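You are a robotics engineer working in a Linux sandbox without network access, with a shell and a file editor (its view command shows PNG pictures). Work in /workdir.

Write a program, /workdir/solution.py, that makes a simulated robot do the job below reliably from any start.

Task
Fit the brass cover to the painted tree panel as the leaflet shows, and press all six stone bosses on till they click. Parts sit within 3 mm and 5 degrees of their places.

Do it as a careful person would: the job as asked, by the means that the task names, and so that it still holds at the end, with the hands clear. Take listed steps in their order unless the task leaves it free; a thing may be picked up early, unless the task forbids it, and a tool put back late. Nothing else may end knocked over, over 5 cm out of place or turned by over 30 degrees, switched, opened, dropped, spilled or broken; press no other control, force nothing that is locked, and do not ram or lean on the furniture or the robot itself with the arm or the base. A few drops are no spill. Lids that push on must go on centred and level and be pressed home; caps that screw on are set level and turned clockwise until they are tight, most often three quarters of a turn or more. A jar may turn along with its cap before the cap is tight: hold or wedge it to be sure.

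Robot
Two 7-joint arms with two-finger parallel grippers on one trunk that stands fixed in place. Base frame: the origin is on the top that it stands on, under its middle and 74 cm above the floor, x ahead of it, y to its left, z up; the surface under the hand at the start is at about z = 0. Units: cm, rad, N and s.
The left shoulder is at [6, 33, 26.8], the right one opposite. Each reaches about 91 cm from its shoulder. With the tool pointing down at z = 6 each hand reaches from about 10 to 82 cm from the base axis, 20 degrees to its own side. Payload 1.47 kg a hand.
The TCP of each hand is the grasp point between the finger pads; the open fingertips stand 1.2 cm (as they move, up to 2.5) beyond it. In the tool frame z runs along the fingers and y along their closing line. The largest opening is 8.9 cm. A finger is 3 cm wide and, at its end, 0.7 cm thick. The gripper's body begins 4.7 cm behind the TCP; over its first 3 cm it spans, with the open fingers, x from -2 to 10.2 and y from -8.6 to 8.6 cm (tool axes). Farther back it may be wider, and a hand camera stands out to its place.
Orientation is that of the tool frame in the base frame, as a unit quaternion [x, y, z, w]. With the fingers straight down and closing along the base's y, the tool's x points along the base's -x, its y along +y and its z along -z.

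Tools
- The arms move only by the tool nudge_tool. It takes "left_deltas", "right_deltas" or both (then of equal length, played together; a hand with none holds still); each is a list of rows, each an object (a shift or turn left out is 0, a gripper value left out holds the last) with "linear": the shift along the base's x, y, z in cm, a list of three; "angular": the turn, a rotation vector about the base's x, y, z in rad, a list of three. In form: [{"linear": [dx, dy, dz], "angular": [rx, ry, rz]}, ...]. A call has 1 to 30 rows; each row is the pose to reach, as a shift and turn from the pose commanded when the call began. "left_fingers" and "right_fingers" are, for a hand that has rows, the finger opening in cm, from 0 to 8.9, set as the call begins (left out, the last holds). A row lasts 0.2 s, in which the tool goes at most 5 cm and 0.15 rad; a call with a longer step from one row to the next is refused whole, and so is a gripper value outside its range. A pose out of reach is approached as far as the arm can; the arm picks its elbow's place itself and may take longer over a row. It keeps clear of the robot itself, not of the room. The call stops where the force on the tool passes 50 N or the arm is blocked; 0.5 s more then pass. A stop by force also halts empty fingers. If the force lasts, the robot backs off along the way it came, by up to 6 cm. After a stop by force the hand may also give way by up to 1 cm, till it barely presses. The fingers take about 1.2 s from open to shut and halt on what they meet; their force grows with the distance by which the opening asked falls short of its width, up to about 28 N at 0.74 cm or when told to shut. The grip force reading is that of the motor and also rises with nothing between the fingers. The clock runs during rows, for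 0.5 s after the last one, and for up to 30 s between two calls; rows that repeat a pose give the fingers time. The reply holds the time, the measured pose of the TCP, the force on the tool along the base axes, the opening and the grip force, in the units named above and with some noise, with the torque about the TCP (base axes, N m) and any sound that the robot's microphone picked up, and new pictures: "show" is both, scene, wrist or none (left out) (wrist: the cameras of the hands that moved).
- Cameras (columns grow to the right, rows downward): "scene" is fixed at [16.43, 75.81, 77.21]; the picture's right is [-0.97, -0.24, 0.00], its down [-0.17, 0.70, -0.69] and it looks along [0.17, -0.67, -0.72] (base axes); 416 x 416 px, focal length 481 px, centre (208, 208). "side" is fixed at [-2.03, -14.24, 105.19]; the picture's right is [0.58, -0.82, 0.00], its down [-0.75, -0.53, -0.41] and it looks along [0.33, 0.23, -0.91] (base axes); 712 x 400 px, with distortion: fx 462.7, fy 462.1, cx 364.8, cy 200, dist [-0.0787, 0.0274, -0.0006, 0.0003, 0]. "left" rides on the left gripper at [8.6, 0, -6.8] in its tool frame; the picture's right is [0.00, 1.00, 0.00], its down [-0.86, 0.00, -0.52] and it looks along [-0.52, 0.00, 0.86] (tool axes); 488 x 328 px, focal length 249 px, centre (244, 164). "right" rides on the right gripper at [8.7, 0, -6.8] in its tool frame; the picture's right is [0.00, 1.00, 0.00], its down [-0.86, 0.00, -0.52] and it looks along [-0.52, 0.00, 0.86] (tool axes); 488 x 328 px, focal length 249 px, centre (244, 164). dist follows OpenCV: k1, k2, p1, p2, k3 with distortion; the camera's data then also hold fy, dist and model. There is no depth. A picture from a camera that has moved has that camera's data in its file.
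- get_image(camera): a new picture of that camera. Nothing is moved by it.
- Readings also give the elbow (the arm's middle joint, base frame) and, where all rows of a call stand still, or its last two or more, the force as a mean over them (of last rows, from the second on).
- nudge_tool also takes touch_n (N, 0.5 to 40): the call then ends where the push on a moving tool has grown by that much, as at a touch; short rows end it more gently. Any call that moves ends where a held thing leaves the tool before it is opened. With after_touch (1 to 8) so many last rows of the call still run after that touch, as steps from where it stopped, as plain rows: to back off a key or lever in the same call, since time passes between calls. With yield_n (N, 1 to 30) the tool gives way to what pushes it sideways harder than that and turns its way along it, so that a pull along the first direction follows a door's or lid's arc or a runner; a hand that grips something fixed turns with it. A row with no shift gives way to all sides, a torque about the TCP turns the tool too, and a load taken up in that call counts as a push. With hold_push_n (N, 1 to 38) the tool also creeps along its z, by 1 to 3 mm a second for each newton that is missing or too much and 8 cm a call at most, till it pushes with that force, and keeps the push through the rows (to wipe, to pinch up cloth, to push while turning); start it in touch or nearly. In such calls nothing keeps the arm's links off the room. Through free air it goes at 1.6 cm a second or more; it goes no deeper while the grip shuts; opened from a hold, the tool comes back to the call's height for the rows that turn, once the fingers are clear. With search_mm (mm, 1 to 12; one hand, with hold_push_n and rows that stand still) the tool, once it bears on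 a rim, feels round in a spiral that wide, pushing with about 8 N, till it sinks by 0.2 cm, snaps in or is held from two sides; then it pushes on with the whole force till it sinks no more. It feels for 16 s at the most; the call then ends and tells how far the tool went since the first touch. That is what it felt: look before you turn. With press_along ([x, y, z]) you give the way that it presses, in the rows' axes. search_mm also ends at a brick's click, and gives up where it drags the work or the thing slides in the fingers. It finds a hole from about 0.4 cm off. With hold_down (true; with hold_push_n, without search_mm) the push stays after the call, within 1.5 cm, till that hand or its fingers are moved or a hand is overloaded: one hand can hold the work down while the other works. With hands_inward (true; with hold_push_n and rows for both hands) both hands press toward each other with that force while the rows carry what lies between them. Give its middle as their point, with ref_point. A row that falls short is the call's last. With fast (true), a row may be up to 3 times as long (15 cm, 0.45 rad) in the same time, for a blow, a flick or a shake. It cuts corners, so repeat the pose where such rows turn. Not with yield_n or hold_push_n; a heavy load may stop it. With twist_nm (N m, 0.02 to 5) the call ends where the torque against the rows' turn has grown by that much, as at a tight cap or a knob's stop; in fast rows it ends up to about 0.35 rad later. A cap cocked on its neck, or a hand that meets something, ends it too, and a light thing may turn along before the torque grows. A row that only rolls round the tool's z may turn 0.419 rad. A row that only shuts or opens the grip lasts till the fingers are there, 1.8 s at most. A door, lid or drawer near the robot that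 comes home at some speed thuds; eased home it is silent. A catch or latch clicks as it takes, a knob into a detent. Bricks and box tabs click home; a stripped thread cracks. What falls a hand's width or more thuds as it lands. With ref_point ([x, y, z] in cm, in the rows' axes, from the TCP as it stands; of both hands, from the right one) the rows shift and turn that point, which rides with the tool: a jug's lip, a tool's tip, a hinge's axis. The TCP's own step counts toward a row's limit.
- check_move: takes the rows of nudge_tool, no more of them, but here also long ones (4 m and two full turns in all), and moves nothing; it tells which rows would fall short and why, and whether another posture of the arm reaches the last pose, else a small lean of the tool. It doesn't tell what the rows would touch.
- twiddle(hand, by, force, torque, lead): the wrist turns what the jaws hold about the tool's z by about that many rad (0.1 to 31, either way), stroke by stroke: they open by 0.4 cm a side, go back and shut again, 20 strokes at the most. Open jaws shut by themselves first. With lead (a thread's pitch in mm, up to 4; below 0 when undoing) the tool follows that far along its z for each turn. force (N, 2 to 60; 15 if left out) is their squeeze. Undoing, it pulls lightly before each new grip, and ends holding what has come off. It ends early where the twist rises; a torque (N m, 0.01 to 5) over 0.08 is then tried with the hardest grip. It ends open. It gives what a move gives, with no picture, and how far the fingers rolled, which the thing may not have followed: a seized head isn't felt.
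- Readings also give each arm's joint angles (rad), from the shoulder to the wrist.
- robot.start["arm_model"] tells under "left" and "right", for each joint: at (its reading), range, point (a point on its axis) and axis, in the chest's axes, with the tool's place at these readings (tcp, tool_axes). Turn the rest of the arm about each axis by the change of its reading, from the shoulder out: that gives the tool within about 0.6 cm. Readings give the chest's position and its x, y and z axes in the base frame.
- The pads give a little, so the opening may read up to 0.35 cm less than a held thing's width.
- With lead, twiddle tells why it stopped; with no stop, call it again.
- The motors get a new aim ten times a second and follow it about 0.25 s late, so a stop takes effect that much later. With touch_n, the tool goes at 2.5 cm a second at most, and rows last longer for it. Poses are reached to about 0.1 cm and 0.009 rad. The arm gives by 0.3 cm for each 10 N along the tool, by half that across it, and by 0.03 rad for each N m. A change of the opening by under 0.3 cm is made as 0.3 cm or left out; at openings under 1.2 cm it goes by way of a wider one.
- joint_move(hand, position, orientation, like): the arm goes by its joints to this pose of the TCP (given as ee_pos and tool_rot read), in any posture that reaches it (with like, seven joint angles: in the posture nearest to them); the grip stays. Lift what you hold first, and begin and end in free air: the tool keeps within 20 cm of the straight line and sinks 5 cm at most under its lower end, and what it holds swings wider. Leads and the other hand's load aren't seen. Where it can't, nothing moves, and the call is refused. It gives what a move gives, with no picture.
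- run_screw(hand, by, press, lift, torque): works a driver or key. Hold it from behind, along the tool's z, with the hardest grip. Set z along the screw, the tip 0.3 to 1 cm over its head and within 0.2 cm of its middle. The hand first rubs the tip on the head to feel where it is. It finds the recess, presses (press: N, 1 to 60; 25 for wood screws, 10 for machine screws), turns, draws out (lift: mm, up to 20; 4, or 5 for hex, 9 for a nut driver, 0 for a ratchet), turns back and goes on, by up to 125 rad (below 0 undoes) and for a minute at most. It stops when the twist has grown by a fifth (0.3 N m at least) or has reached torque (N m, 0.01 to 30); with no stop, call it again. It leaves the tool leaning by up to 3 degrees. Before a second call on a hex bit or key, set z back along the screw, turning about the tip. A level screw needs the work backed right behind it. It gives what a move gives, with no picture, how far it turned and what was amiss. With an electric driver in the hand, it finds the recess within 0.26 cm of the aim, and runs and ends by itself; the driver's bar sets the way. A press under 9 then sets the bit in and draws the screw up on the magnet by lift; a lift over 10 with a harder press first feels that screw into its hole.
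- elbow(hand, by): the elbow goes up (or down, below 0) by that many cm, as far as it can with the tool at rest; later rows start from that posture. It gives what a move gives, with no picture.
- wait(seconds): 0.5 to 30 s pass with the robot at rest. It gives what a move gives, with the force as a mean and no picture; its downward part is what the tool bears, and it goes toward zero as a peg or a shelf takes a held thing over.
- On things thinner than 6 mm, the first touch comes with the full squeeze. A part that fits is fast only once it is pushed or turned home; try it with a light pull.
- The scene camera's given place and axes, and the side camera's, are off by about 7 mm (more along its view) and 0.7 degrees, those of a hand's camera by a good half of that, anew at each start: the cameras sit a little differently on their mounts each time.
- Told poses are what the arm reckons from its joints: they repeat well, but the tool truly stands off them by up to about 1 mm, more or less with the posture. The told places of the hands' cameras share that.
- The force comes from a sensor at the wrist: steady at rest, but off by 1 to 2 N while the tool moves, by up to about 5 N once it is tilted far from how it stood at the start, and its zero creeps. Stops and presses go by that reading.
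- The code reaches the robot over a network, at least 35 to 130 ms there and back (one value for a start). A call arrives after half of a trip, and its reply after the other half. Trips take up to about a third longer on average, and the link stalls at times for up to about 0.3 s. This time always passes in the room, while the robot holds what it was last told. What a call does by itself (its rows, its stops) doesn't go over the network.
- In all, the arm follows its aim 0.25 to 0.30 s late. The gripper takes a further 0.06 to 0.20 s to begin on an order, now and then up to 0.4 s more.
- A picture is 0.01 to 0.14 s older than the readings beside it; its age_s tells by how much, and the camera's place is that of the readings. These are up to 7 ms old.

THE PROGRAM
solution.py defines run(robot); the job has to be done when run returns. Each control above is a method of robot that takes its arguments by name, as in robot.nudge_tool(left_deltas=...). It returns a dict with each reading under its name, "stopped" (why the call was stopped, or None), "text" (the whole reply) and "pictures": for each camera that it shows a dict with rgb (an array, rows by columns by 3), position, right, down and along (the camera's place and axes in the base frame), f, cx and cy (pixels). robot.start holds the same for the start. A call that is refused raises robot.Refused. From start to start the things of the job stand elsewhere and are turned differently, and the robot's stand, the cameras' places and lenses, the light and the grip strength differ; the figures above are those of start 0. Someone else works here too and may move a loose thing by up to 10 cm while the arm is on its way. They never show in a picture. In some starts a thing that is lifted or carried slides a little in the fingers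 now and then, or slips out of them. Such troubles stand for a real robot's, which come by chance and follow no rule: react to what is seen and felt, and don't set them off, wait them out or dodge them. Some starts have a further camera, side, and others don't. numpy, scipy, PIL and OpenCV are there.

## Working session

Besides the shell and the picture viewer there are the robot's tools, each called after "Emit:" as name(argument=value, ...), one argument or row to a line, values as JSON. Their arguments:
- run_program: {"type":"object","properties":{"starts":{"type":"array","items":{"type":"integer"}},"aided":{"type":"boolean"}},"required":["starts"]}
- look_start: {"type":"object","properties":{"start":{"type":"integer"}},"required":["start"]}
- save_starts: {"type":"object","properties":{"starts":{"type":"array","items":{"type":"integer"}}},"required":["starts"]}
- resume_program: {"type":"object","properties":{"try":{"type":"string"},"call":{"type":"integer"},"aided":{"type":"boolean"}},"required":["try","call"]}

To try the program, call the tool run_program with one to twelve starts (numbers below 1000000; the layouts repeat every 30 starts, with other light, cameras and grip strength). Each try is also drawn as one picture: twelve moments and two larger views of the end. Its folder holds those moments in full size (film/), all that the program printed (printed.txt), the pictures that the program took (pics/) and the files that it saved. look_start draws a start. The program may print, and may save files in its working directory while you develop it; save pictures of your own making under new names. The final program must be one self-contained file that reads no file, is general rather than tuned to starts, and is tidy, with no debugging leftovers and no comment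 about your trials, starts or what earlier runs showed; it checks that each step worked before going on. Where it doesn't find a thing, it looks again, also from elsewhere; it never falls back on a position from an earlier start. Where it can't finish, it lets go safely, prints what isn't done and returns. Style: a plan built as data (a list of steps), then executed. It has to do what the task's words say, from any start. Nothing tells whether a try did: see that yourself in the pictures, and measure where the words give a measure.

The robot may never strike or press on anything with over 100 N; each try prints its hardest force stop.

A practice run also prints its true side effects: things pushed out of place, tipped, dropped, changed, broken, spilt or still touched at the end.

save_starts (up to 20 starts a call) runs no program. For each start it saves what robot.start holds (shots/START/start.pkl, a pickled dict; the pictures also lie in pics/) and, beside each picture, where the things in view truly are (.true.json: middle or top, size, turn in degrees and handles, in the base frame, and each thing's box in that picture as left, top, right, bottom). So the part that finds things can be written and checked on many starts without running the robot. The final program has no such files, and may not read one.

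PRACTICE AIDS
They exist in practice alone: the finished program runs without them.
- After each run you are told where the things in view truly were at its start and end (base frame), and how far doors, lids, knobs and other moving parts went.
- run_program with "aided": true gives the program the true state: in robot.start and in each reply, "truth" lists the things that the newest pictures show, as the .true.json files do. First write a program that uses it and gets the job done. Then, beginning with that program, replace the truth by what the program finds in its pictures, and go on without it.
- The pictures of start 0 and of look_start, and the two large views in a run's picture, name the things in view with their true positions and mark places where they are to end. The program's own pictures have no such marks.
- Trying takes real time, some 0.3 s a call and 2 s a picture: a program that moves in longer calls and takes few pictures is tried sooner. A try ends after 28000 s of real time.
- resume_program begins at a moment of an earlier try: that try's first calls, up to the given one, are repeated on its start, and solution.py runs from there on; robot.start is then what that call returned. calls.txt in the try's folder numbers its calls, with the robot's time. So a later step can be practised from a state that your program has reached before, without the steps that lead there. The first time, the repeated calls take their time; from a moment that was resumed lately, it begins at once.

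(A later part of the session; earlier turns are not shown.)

```bash
cd /workdir && ls -la . src dev runs && cat build.sh && wc -l src/*.py
```

```text
.:
total 2716
drwxr-xr-x  9 agent agent    4096 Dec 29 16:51 .
drwxr-xr-x 22 root  root     4096 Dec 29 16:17 ..
drwxr-xr-x  2 agent agent    4096 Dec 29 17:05 __pycache__
-rwxr-xr-x  1 agent agent     217 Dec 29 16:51 build.sh
drwxr-xr-x  2 agent agent    4096 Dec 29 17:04 dev
drwxr-xr-x  2 agent agent    4096 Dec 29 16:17 pics
drwxr-xr-x  8 agent agent    4096 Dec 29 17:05 runs
drwxr-xr-x 32 agent agent    4096 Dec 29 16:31 shots
-rw-r--r--  1 agent agent   70614 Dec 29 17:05 solution.py
drwxr-xr-x  2 agent agent    4096 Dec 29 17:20 src
drwxr-xr-x  3 agent agent    4096 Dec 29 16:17 start0
-rw-r--r--  1 agent agent     540 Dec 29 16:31 tr.py
-rw-r--r--  1 agent agent  397737 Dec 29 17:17 v.png
-rw-r--r--  1 agent agent 2255082 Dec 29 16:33 v2.png

dev:
total 56
drwxr-xr-x 2 agent agent 4096 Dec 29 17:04 .
drwxr-xr-x 9 agent agent 4096 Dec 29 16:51 ..
-rw-r--r-- 1 agent agent 2881 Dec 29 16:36 base.py
-rw-r--r-- 1 agent agent 3803 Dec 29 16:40 cal0.py
-rw-r--r-- 1 agent agent 1763 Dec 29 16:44 cal1.py
-rw-r--r-- 1 agent agent 5557 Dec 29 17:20 debug.py
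-rw-r--r-- 1 agent agent 1405 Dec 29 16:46 dims.py
-rw-r--r-- 1 agent agent  982 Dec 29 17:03 fitsheet.py
-rw-r--r-- 1 agent agent 2499 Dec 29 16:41 kin.py
-rw-r--r-- 1 agent agent 2599 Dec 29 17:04 off.py
-rw-r--r-- 1 agent agent  530 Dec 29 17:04 rerec.py
-rw-r--r-- 1 agent agent 1454 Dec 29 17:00 t_a.py
-rw-r--r-- 1 agent agent  927 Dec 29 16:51 t_look.py

runs:
total 32
drwxr-xr-x 8 agent agent 4096 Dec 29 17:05 .
drwxr-xr-x 9 agent agent 4096 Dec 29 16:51 ..
drwxr-xr-x 4 agent agent 4096 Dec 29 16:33 003_start10
drwxr-xr-x 4 agent agent 4096 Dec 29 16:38 004_start10
drwxr-xr-x 4 agent agent 4096 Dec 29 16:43 005_start10
drwxr-xr-x 4 agent agent 4096 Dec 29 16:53 006_start0
drwxr-xr-x 4 agent agent 4096 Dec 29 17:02 007_start10
drwxr-xr-x 4 agent agent 4096 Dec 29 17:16 008_start10

src:
total 92
drwxr-xr-x 2 agent agent  4096 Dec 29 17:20 .
drwxr-xr-x 9 agent agent  4096 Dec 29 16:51 ..
-rw-r--r-- 1 agent agent  7117 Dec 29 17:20 00_geometry.py
-rw-r--r-- 1 agent agent 18154 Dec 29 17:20 10_vision.py
-rw-r--r-- 1 agent agent 17091 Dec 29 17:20 20_room.py
-rw-r--r-- 1 agent agent  6848 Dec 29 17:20 30_hand.py
-rw-r--r-- 1 agent agent  7854 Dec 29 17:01 40_grasp.py
-rw-r--r-- 1 agent agent 14121 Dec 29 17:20 50_work.py
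-rw-r--r-- 1 agent agent  1500 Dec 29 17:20 60_plan.py
#!/bin/bash
cd /workdir
cat src/*.py > solution.py
if [ -n "$1" ]; then cat dev/debug.py >> solution.py; fi
if [ -n "$2" ]; then cat dev/$2.py >> solution.py; fi
python3 -m py_compile solution.py && wc -l solution.py
  209 src/00_geometry.py
  346 src/10_vision.py
  302 src/20_room.py
  147 src/30_hand.py
  155 src/40_grasp.py
  292 src/50_work.py
   40 src/60_plan.py
 1491 total
```

```bash
cd /workdir && cat src/00_geometry.py src/10_vision.py
```

```text
"""Fit the brass cover to the painted tree panel and press the six stone bosses on.

Each hand calibrates its camera on the panel's edges. Parts are found by laying their
outlines over the hand cameras' pictures. A part that lies tipped or awkwardly is first
set down flat on the board. Lengths are in cm, forces in N, poses are 4 x 4 matrices.
"""
import functools
import itertools
from dataclasses import dataclass

import cv2
import numpy as np
from scipy.ndimage import map_coordinates
from scipy.optimize import least_squares, linprog
from scipy.spatial.transform import Rotation


# ---------------------------------------------------------------- poses and shapes

X, Y, Z = np.eye(3)


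def pose(rotation=np.eye(3), position=(0, 0, 0)):
    matrix = np.eye(4)
    matrix[:3, :3], matrix[:3, 3] = rotation, position
    return matrix


def shift(x=0.0, y=0.0, z=0.0):
    return pose(position=(x, y, z))


def turn(axis, degrees):
    return pose(Rotation.from_rotvec(unit(axis) * np.radians(degrees)).as_matrix())


def twist(vector):
    """The small motion given by three shifts and a rotation vector."""
    return pose(Rotation.from_rotvec(vector[3:]).as_matrix(), vector[:3])


def placed(matrix, position):
    return pose(matrix[:3, :3], position)


def inverse(matrix):
    return np.linalg.inv(matrix)


def apply(matrix, points):
    """Points moved by one pose, or by each of a stack of poses."""
    return np.asarray(points) @ np.swapaxes(matrix[..., :3, :3], -1, -2) + matrix[..., None, :3, 3]


def unit(vector):
    return np.asarray(vector, float) / np.linalg.norm(vector)


def wrap(angle):
    return (angle + np.pi) % (2 * np.pi) - np.pi


def angle_between(a, b):
    return np.degrees(np.arccos(np.clip(unit(a) @ unit(b), -1, 1)))


def tilt_of(matrix):
    return angle_between(matrix[:3, 2], Z)


def distance(a, b):
    return np.linalg.norm(a[:3, 3] - b[:3, 3])


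def rotation_between(a, b):
    """The rotation vector, in base axes, that turns pose a into pose b."""
    return Rotation.from_matrix(b[:3, :3] @ a[:3, :3].T).as_rotvec()


def righted(matrix, degrees=None):
    """The pose turned about its own origin towards upright, by so much or all the way."""
    axis = np.cross(matrix[:3, 2], Z)
    axis = axis if np.linalg.norm(axis) > 1e-6 else matrix[:3, 1]
    return placed(turn(axis, tilt_of(matrix) if degrees is None else degrees) @ matrix, matrix[:3, 3])


def ramp(values, low, high):
    return np.clip((values - low) / (high - low), 0, 1)


def box(xs, ys, zs):
    return np.array(list(itertools.product(xs, ys, zs)), float)


def ring(radius, z, x=0.0, y=0.0, count=24):
    angles = np.linspace(0, 2 * np.pi, count, endpoint=False)
    return np.column_stack([x + radius * np.cos(angles), y + radius * np.sin(angles), np.full(count, z)])


def drum(radius, zs, x=0.0, y=0.0):
    return np.vstack([ring(radius, z, x, y) for z in zs])


def lattice(xs, ys, zs, pitch):
    """Points that fill a box."""
    return box(*(np.linspace(a, b, int(np.ceil(abs(b - a) / pitch)) + 1) for a, b in (xs, ys, zs)))


# ---------------------------------------------------------------- the kit

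BOARD_TOP, BLUE_TOP, PANEL_TOP, PIN_TOP = 1.2, 3.5, 3.6, 5.7
BOARD_HALF, PANEL_HALF = (15.0, 40.0), (10.1, 8.1)
CORNER_PINS = [(8.9, 6.9), (8.9, -6.9), (-8.9, 6.9), (-8.9, -6.9)]
ARCH_PINS = [(1.8, 3.6), (1.8, -3.6)]
PLATE = 1.2
COLLAR = 1.3
LEAFLET_HALF_WIDTH, LEAFLET_DEPTH, LEAFLET_HEIGHT = 21.0, 19.3, 26.5


@dataclass(eq=False)
class Kind:
    """A kind of part: convex brass pieces about its origin, with z up as it is fitted."""
    name: str
    form: str
    pieces: list
    half_length: float
    area: float
    stone: np.ndarray = None
    colour: str = None

    def __post_init__(self):
        self.solids = self.pieces + ([] if self.stone is None else [self.stone])
        self.vertices = self.points = np.vstack(self.solids)
        if self.form == "strip":
            self.points = np.vstack([lattice(*zip(piece.min(0), piece.max(0)), 0.6) for piece in self.pieces])
        self.underside = -self.vertices[:, 2].min()
        self.balance_point = 1.9 * X * (self.form == "arch")


def strip(name, half, laps):
    across = (-1.2, 1.2)
    body = box((2.4 - half, half - 2.4), across, (-PLATE / 2, PLATE / 2))
    return Kind(name, "strip", [body, box((-half, half), across, laps)], half, 4.8 * half)


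def arch():
    faces = (-PLATE / 2, PLATE / 2)
    angles = np.radians(np.linspace(-76, 76, 10))
    band = [np.array([(r * np.cos(a), r * np.sin(a), z) for a in ends for r in (2.87, 4.38) for z in faces])
            for ends in zip(angles, angles[1:])]
    return Kind("brass arch", "arch", band + [drum(1.1, faces, y=y) for _, y in ARCH_PINS], 4.7, 21)


def boss(colour, radius):
    collar = np.vstack([drum(radius, (-COLLAR / 2, COLLAR / 2 - 0.12)), ring(radius - 0.12, COLLAR / 2)])
    dome = np.vstack([ring(0.7 * radius * np.cos(a), COLLAR / 2 + 0.6 * np.sin(a))
                      for a in np.radians([0, 25, 50, 75])])
    return Kind(colour + " stone boss", "boss", [collar], radius, np.pi * radius ** 2, dome, colour)


LONG_STRIP = strip("long brass strip", 10.1, (-PLATE / 2, 0))
SHORT_STRIP = strip("short brass strip", 8.1, (0, PLATE / 2))
ARCH = arch()
RED_BOSS, GREEN_BOSS = boss("red", 1.15), boss("green", 0.95)
KINDS = [LONG_STRIP, SHORT_STRIP, ARCH, RED_BOSS, GREEN_BOSS]
PEARL_ANGLES = np.radians(np.linspace(-67, 67, 9))
PEARLS = [drum(0.3, (PLATE / 2, PLATE / 2 + 0.2), 3.6 * np.cos(a), 3.6 * np.sin(a)) for a in PEARL_ANGLES]
BORE = ring(0.31, -COLLAR / 2)


@dataclass(eq=False)
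class Part:
    """A part at a pose. misfit is the share of it that pictures contradict, gain the area they bear out."""
    kind: Kind
    pose: np.ndarray
    misfit: float = 0.0
    gain: float = 0.0

    def solids(self):
        return [apply(self.pose, solid) for solid in self.kind.solids]


# ---------------------------------------------------------------- the gripper

DOWN = pose(np.diag([-1.0, 1.0, -1.0]))
WIDE_OPEN = 8.9


def fingertip(opening):
    """How far the fingertips stand beyond the TCP."""
    return np.interp(opening, [0, 1.5, 2.2, 3, 4, 6, 8.9], [2.45, 2.55, 2.54, 2.49, 2.42, 2.12, 1.22])


def finger_boxes(opening):
    """Extents of the fingertips, the fingers and their knuckles in the tool frame."""
    tip, half = fingertip(opening), opening / 2
    sections = [(1.5, 0.7, tip - 1.8, tip), (1.6, 1.25, tip - 3.8, tip - 1.8), (1.8, 2.3, -4.7, tip - 3.8)]
    return [((-x, x), (side * half, side * (half + thick)), (back, front))
            for side in (1, -1) for x, thick, back, front in sections]


@functools.lru_cache
def gripper_points(opening):
    """Points on the fingers, the gripper's body and the camera, in the tool frame."""
    fingers = [lattice(*extents, 0.5 if extents[2][1] > 1 else 1.1) for extents in finger_boxes(opening)]
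    reach = min(8.6, opening / 2 + 4.8)
    body = [lattice((-2.2, 2.2), (-reach, reach), (-7.7, -4.7), 1.6),
            lattice((2.2, 11), (-3, 3), (-10, -4.7), 2.2)]
    return np.vstack(fingers + body + [ring(4.8, z, count=12) for z in (-9, -12, -16, -20)])


# ---------------------------------------------------------------- pictures

def disc(radius):
    return cv2.getStructuringElement(cv2.MORPH_ELLIPSE, (2 * radius + 1,) * 2)


def filled(image):
    """A map with its small enclosed gaps, such as highlights and pearls, filled in."""
    image = cv2.morphologyEx(image.astype(np.float32), cv2.MORPH_CLOSE, np.ones((3, 3)))
    _, labels, stats, _ = cv2.connectedComponentsWithStats((image < 0.5).astype(np.uint8), connectivity=4)
    gaps = (stats[labels, cv2.CC_STAT_AREA] < 300) & (labels > 0)
    return np.maximum(image, cv2.dilate(gaps.astype(np.float32), disc(1)))


class View:
    """A hand camera's picture, with maps of how much each pixel looks like each material."""

    def __init__(self, picture, tool, opening, offset, mount, tint):
        axes = np.column_stack([picture["right"], picture["down"], picture["along"]])
        self.told = pose(Rotation.from_matrix(axes).as_matrix(), picture["position"])
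        self.camera = offset @ self.told @ mount
        self.tool = tool
        self.lens = np.array([[picture["f"], 0, picture["cx"] - 0.5],
                              [0, picture["f"], picture["cy"] - 0.5], [0, 0, 1]])
        self.rgb = cv2.GaussianBlur(picture["rgb"].astype(np.float32), (0, 0), 0.7)
        self.shape = self.rgb.shape[:2]
        red, green, blue = np.log(self.rgb + 6).transpose(2, 0, 1)
        self.warm, self.yellow = warm, yellow = red - green - tint[0], green - blue - tint[1]
        glare = ramp(self.rgb[..., 0], 200, 240)
        golden = ramp(yellow + 0.14 * ramp(self.rgb[..., 0], 140, 210), 0.32, 0.48)
        brass = golden * ramp(warm, -0.06, 0.04) * ramp(warm, 0.52, 0.42)
        self.stone = {"red": filled(ramp(warm - yellow, 0.2, 0.45) * ramp(warm, 0.3, 0.5)),
                      "green": filled(ramp(warm, -0.14, -0.32) * ramp(yellow, 0.1, 0.22))}
        stones = np.maximum(*self.stone.values())
        near_stone = cv2.dilate(cv2.erode(stones, np.ones((2, 2))), disc(3))
        rim = np.maximum(golden, ramp(warm, 0.25, 0.4)) * near_stone
        self.part = filled(np.clip(brass + glare + stones + rim, 0, 1))
        light = self.rgb.max(2) + 6
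        sunk = ramp(cv2.morphologyEx(light, cv2.MORPH_CLOSE, disc(8)) / light, 1.5, 2.1)
        self.bore = sunk * cv2.erode(self.part, disc(2)) * (1 - near_stone)
        self.blue = ramp(yellow, -0.1, -0.25) * ramp(warm, 0, -0.15)
        self.paper = ramp(np.hypot(warm, yellow), 0.13, 0.08)
        links = [np.vstack([box(*knuckle), box((-2, 2), (0.5 * side, 6.5 * side), (-4.7,))])
                 for knuckle, side in zip(finger_boxes(opening)[2::3], (1, -1))]
        fingers = [apply(tool, solid) for solid in [box(*e) for e in finger_boxes(opening)] + links]
        self.fingers = fingers

    def project(self, points):
        local = (np.asarray(points) - self.camera[:3, 3]) @ self.camera[:3, :3]
        pixels = local @ self.lens.T
        return pixels[..., :2] / np.maximum(pixels[..., 2:], 0.5)

    def homography(self, origin, first, second):
        """From coordinates along two vectors of a plane to pixels."""
        plane = np.column_stack([first, second, origin - self.camera[:3, 3]])
        return self.lens @ self.camera[:3, :3].T @ plane

    def on_level(self, pixels, height):
        rays = np.column_stack([pixels, np.ones(len(pixels))]) @ inverse(self.lens).T @ self.camera[:3, :3].T
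        return self.camera[:3, 3] + rays * (height - self.camera[2, 3]) / rays[:, 2:]

    def sample(self, image, pixels):
        return map_coordinates(image, [pixels[..., 1], pixels[..., 0]], output=float, order=1, mode="nearest")

    def inside(self, pixels, border=1):
        return ((pixels > border) & (pixels < np.array(self.shape[::-1]) - 1 - border)).all(-1)

    def shows(self, pixels, hidden):
        return self.inside(pixels) & (self.sample(hidden.astype(np.float32), pixels) == 0)

    def cover(self, solids, margin=0):
        """The pixels that convex solids cover."""
        canvas = np.zeros(self.shape, np.uint8)
        for solid in solids:
            ahead = (solid - self.camera[:3, 3]) @ self.camera[:3, 2] > 1
            if ahead.sum() > 2:
                fill(canvas, self.project(solid[ahead]))
        return cv2.dilate(canvas, disc(margin)) > 0

    def behind_fingers(self):
        return self.cover(self.fingers, 3)


def fill(canvas, pixels, value=255):
    hull = cv2.convexHull(np.round(np.clip(pixels, -2e4, 2e4) * 16).astype(np.int32))
    cv2.fillConvexPoly(canvas, hull, value, shift=4)


# ---------------------------------------------------------------- the panel and the cameras' mounts

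PANEL_CORNERS = np.array([(x * PANEL_HALF[0], y * PANEL_HALF[1], BLUE_TOP)
                          for x, y in ((1, 1), (-1, 1), (-1, -1), (1, -1))])


def level_pose(x, y, yaw):
    return shift(x, y) @ turn(Z, np.degrees(yaw))


def spot_panel(view):
    """The panel's rough pose, with x from the painted ground to the tree's top, or None."""
    contours, _ = cv2.findContours((view.blue > 0.5).astype(np.uint8), cv2.RETR_EXTERNAL, cv2.CHAIN_APPROX_SIMPLE)
    for contour in sorted(contours, key=cv2.contourArea, reverse=True)[:3]:
        outline = view.on_level(contour[:, 0], PANEL_TOP)[:, :2]
        centre, size, angle = cv2.minAreaRect(outline.astype(np.float32))
        if np.abs(np.sort(size)[::-1] - 2 * np.array(PANEL_HALF)).max() < 2:
            yaw = np.radians(angle + (90 if size[0] < size[1] else 0))
            ends = [level_pose(*centre, yaw + half_turn) for half_turn in (0, np.pi)]
            sky = lattice((5, 7.5), (-5, 5), (PANEL_TOP, PANEL_TOP), 1)
            return max(ends, key=lambda end: view.sample(view.blue, view.project(apply(end, sky))).mean())
    return None


def panel_edge_points(view, panel, reach):
    """Pixels where the blue face ends, near its expected edges, and the edge that each is on."""
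    corners = apply(panel, PANEL_CORNERS)
    blueness, hidden = view.rgb[..., 2] - view.rgb[..., 0], view.behind_fingers().astype(np.float32)
    offsets, span = np.arange(-reach - 3, reach + 3.01, 0.25), 24
    edges, pixels = [], []
    for edge, (a, b) in enumerate(zip(corners, np.roll(corners, -1, 0))):
        line = view.project(a + (b - a) * np.linspace(0.03, 0.97, 50)[:, None])
        along = unit(line[-1] - line[0])
        outward = np.array([along[1], -along[0]])
        outward *= np.sign(outward @ (line[25] - view.project(corners.mean(0))))
        probes = line[:, None] + offsets[:, None] * outward
        profiles = np.mean([view.sample(blueness, probes + k * along) for k in (-1, 0, 1)], 0)
        usable = view.inside(probes).all(1) & (view.sample(hidden, probes).max(1) == 0)
        for point, profile in zip(line[usable], profiles[usable]):
            k = np.argmax(profile[:-span] - profile[span:])
            high, low = profile[k], profile[k + span]
            if high > 10 and low < 0:
                depth = 0.25 * (ramp(profile[k:k + span + 1], low, high).sum() - 0.5)
                edges.append(edge)
                pixels.append(point + (offsets[k] + depth) * outward)
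    return np.array(edges, int), np.array(pixels).reshape(-1, 2)


def calibrate(views, panel):
    """The camera's mount and the panel's pose that fit all views, and the misfit in pixels."""
    def misses(values, found):
        corners = apply(level_pose(*values[6:]), PANEL_CORNERS)
        gaps = [values[:6] / [0.5, 0.5, 0.8, 0.01, 0.01, 0.01]]
        for view, (edges, pixels) in zip(views, found):
            view.camera = view.told @ twist(values[:6])
            ends = view.project(corners)
            along = (np.roll(ends, -1, 0) - ends)[edges]
            away = pixels - ends[edges]
            gaps.append((away[:, 0] * along[:, 1] - away[:, 1] * along[:, 0]) / np.hypot(*along.T))
        return np.concatenate(gaps)

    values = np.r_[np.zeros(6), panel[:2, 3], np.arctan2(panel[1, 0], panel[0, 0])]
    for reach in (20, 6, 2):
        found = [panel_edge_points(view, level_pose(*values[6:]), reach) for view in views]
        values = least_squares(misses, values, loss="soft_l1", f_scale=0.3, x_scale="jac", args=(found,)).x
        gaps = misses(values, found)
    misfit = np.median(np.abs(gaps)) if len(gaps) > 60 * len(views) else np.inf
    return twist(values[:6]), level_pose(*values[6:]), misfit


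def tint_of(views, panel):
    """The camera's colour cast: how far the board round the panel is off its own colour."""
    x, y = PANEL_HALF
    wood = apply(panel, lattice((-x - 4, x + 4), (-y - 12, y + 12), (BOARD_TOP, BOARD_TOP), 0.5))
    colours = []
    for view in views:
        pixels = view.project(wood)
        hidden = view.behind_fingers() | view.cover([apply(panel, PANEL_CORNERS)], 20) | (view.part > 0.3)
        pixels = pixels[view.shows(pixels, hidden)]
        colours.append(np.column_stack([view.sample(view.warm, pixels), view.sample(view.yellow, pixels)]))
    return np.median(np.vstack(colours), 0) - (0.10, 0.16)


class Painting:
    """The colours of the painted tree, by which the panel is followed when it shifts in its cleats."""

    def __init__(self, views, panel, hidden):
        points = lattice((-7.4, 7.4), (-5.4, 5.4), (PANEL_TOP, PANEL_TOP), 0.1)
        colours, counts = np.zeros((2, len(points)))
        for view, mask in zip(views, hidden):
            pixels = view.project(apply(panel, points))
            shown = view.shows(pixels, mask)
            colours, counts = colours + shown * view.sample(view.yellow, pixels), counts + shown
        self.points, self.colours = points[counts > 0], (colours / np.maximum(counts, 1))[counts > 0]

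    def follow(self, view, panel, hidden):
        """The panel's pose as a view has it, or None if the view shows too little of the painting."""
        def moved(values):
            return panel @ level_pose(*values[:3]) @ shift(z=values[3])

        def misses(values, image):
            colours = view.sample(image, view.project(apply(moved(values), points)))
            gaps = (colours - colours.mean()) / (colours.std() + 1e-6) - known
            return np.r_[gaps, 10 * values[3]]

        shown = view.shows(view.project(apply(panel, self.points)), hidden)
        if (self.colours[shown] > 0).sum() < 0.3 * (self.colours > 0).sum():
            return None
        points, known = self.points[shown], (self.colours[shown] - self.colours[shown].mean()) / self.colours[shown].std()
        values = np.zeros(4)
        for blur in (4, 1):
            image = cv2.GaussianBlur(view.yellow, (0, 0), blur)
            values = least_squares(misses, values, loss="soft_l1", f_scale=0.4, x_scale=(1, 1, 0.2, 1),
                                   args=(image,), max_nfev=25).x
        self.debug = values, np.mean(misses(values, image) ** 2), shown.mean()
        return panel @ level_pose(*values[:3]) if np.mean(misses(values, image) ** 2) < 0.25 else None


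# ---------------------------------------------------------------- fitting outlines

class Patch:
    """The piece of a view round a part, to compare with the part's drawn outline."""
    FINE = 3

    def __init__(self, view, kind, guess, ignored, blur):
        self.view, self.kind = view, kind
        pixels = view.project(apply(guess, kind.vertices))
        self.scale = view.lens[0, 0] / distance(view.camera, guess)
        self.step = max(1, int(blur * self.scale / 1.2))
        self.blur = max(0.8, blur * self.scale / self.step)
        border = 1.2 * self.scale + 3 * blur * self.scale
        self.low = np.maximum(pixels.min(0) - border, 0).astype(int)
        high = np.minimum(pixels.max(0) + border, view.shape[::-1]).astype(int)
        self.size = (high - self.low) // self.step
        self.usable = self.size.min() > 4
        if self.usable:
            if kind is ARCH:
                ignored = ignored | view.cover([apply(guess, pearl) for pearl in PEARLS], 1)
            self.weight = (self.crop((~ignored).astype(np.float32)) > 0.99).astype(np.float32)
            maps = [view.part] + ([view.stone[kind.colour], view.bore] if kind.colour else [])
            self.seen = self.soften([self.crop(image) for image in maps])

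    def crop(self, image):
        (x, y), (right, bottom) = self.low, self.low + self.size * self.step
        return cv2.resize(image[y:bottom, x:right], tuple(self.size), interpolation=cv2.INTER_AREA)

    def soften(self, layers):
        return np.array([cv2.GaussianBlur(layer * self.weight, (0, 0), self.blur) for layer in layers])

    def draw(self, matrix):
        """The part's outline and, for a boss, those of its stone and its bore."""
        def outline(solid):
            pixels = self.view.project(apply(matrix, solid))
            return (pixels - self.low + 0.5) * self.FINE / self.step - 0.5

        layers = [np.zeros(self.size[::-1] * self.FINE, np.uint8) for _ in self.seen]
        for solid in self.kind.solids:
            fill(layers[0], outline(solid))
        if self.kind.colour:
            eye_height = (self.view.camera[:3, 3] - matrix[:3, 3]) @ matrix[:3, 2]
            fill(layers[1], outline(self.kind.stone))
            if eye_height < COLLAR / 2:
                fill(layers[1], outline(self.kind.pieces[0]), 0)
            if eye_height < -COLLAR / 2:
                fill(layers[2], outline(BORE))
        return self.soften([cv2.resize(layer, tuple(self.size), interpolation=cv2.INTER_AREA) / np.float32(255)
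                            for layer in layers])

    def areas(self, matrix):
        """The areas that the picture contradicts, that are drawn and that it bears out."""
        drawn = self.draw(matrix)
        near = cv2.dilate((drawn[0] > 0.5).astype(np.uint8), disc(int(0.35 * self.scale / self.step) + 1))
        wrong = (drawn[:2] - self.seen[:2]) ** 2 * near
        gain = (drawn * (2 * self.seen - drawn)).sum((1, 2)) @ [1, 1, 2][:len(drawn)]
        return np.array([wrong.sum(), drawn[0].sum(), gain]) * (self.step / self.scale) ** 2


class Evidence:
    """Views of a part, with the pixels to leave out of each."""

    def __init__(self, views, ignored):
        self.views, self.ignored = views, ignored

    def patches(self, kind, guess, blur):
        patches = [Patch(view, kind, guess, mask, blur) for view, mask in zip(self.views, self.ignored)]
        return [patch for patch in patches if patch.usable]

    def judge(self, kind, matrix, patches=None):
        patches = self.patches(kind, matrix, 0.08) if patches is None else patches
        wrong, area, gain = np.sum([(0, 0, 0)] + [patch.areas(matrix) for patch in patches], 0)
        return Part(kind, matrix, wrong / area if area > 0.5 else 1.0, gain)

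    def fit(self, kind, guess, spread, blurs=(0.25, 0.08)):
        """The part near guess whose outline fits the views best.

        spread says how far it may stray along and about each of its own axes.
        """
        lever = max(kind.half_length, 1.0)
        free = [k for k in range(6) if spread[k] > 0]
        prior = np.r_[1 / np.array(spread, float)[free] ** 2, 1 / 0.06 ** 2]
        values = np.zeros(6)
        for blur in blurs:
            patches = self.patches(kind, guess @ twist(values), blur)
            steps = np.diag(blur * np.array([1, 1, 1, 1 / min(lever, 2.5), 1 / lever, 1 / lever]))[free]
            for _ in range(6):
                normal, pull = np.diag(prior), -prior * np.r_[values[free], 0]
                for patch in patches:
                    drawn = patch.draw(guess @ twist(values))
                    slopes = [(patch.draw(guess @ twist(values + s)) - patch.draw(guess @ twist(values - s)))
                              / (2 * s.sum()) for s in steps]
                    swell = np.hypot(*np.gradient(drawn, axis=(1, 2))) * patch.scale / patch.step
                    columns = np.reshape(slopes + [swell], (len(free) + 1, -1))
                    normal += columns @ columns.T
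                    pull += columns @ (patch.seen - drawn).ravel()
                change = np.linalg.solve(normal, pull)[:-1]
                size = np.abs(change / steps.sum(1)).max()
                values[free] += change / max(1, size / 2.5)
                if size < 0.1:
                    break
        return self.judge(kind, guess @ twist(values), patches)

    def pearls_show(self, arch_pose):
        """Whether the arch's upper face is the one with the pearls."""
        def yellowness(view, angles):
            lift = np.sign(arch_pose[2, 2]) * (PLATE / 2 + 0.08)
            dots = np.column_stack([3.6 * np.cos(angles), 3.6 * np.sin(angles), 0 * angles + lift])
            return np.median(view.sample(view.yellow, view.project(apply(arch_pose, dots))))

        between = (PEARL_ANGLES[1:] + PEARL_ANGLES[:-1]) / 2
        return max(yellowness(view, between) - yellowness(view, PEARL_ANGLES) for view in self.views) > 0.1

    def pattern_shows(self, part):
        """Whether a strip's upper face is the one with the pattern."""
        lift = np.sign(part.pose[2, 2]) * PLATE / 2
        body = part.kind.half_length - 3
        contrasts = []
        for view in self.views:
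            light = np.log(view.rgb.sum(2) + 18)
            grain = np.abs(light - cv2.GaussianBlur(light, (0, 0), 2.5))
            pixels = view.project(apply(part.pose, lattice((-body, body), (-0.4, 0.4), (lift, lift), 0.1)))
            contrasts.append(view.sample(grain, pixels).mean())
        return max(contrasts)

    def tipped_boss(self, kind, rough):
        """The boss near a rough pose, leaning whichever way fits best."""
        middle = self.fit(kind, rough, (1, 1, 1, 0, 0, 0), (0.4, 0.2)).pose @ shift(z=0.15)
        leans = [turn(Z, yaw) @ turn(Y, tilt) for tilt, count in ((0, 1), (40, 8), (90, 12), (135, 10), (180, 1))
                 for yaw in np.arange(count) * 360 / count]
        patches = self.patches(kind, middle, 0.15)
        guesses = sorted((middle @ lean @ shift(z=-0.15) for lean in leans),
                         key=lambda guess: -self.judge(kind, guess, patches).gain)
        return max((self.fit(kind, guess, (1, 1, 1, 0.5, 0.5, 0), (0.25, 0.08)) for guess in guesses[:4]), key=gain_of)


def gain_of(part):
    return part.gain
```

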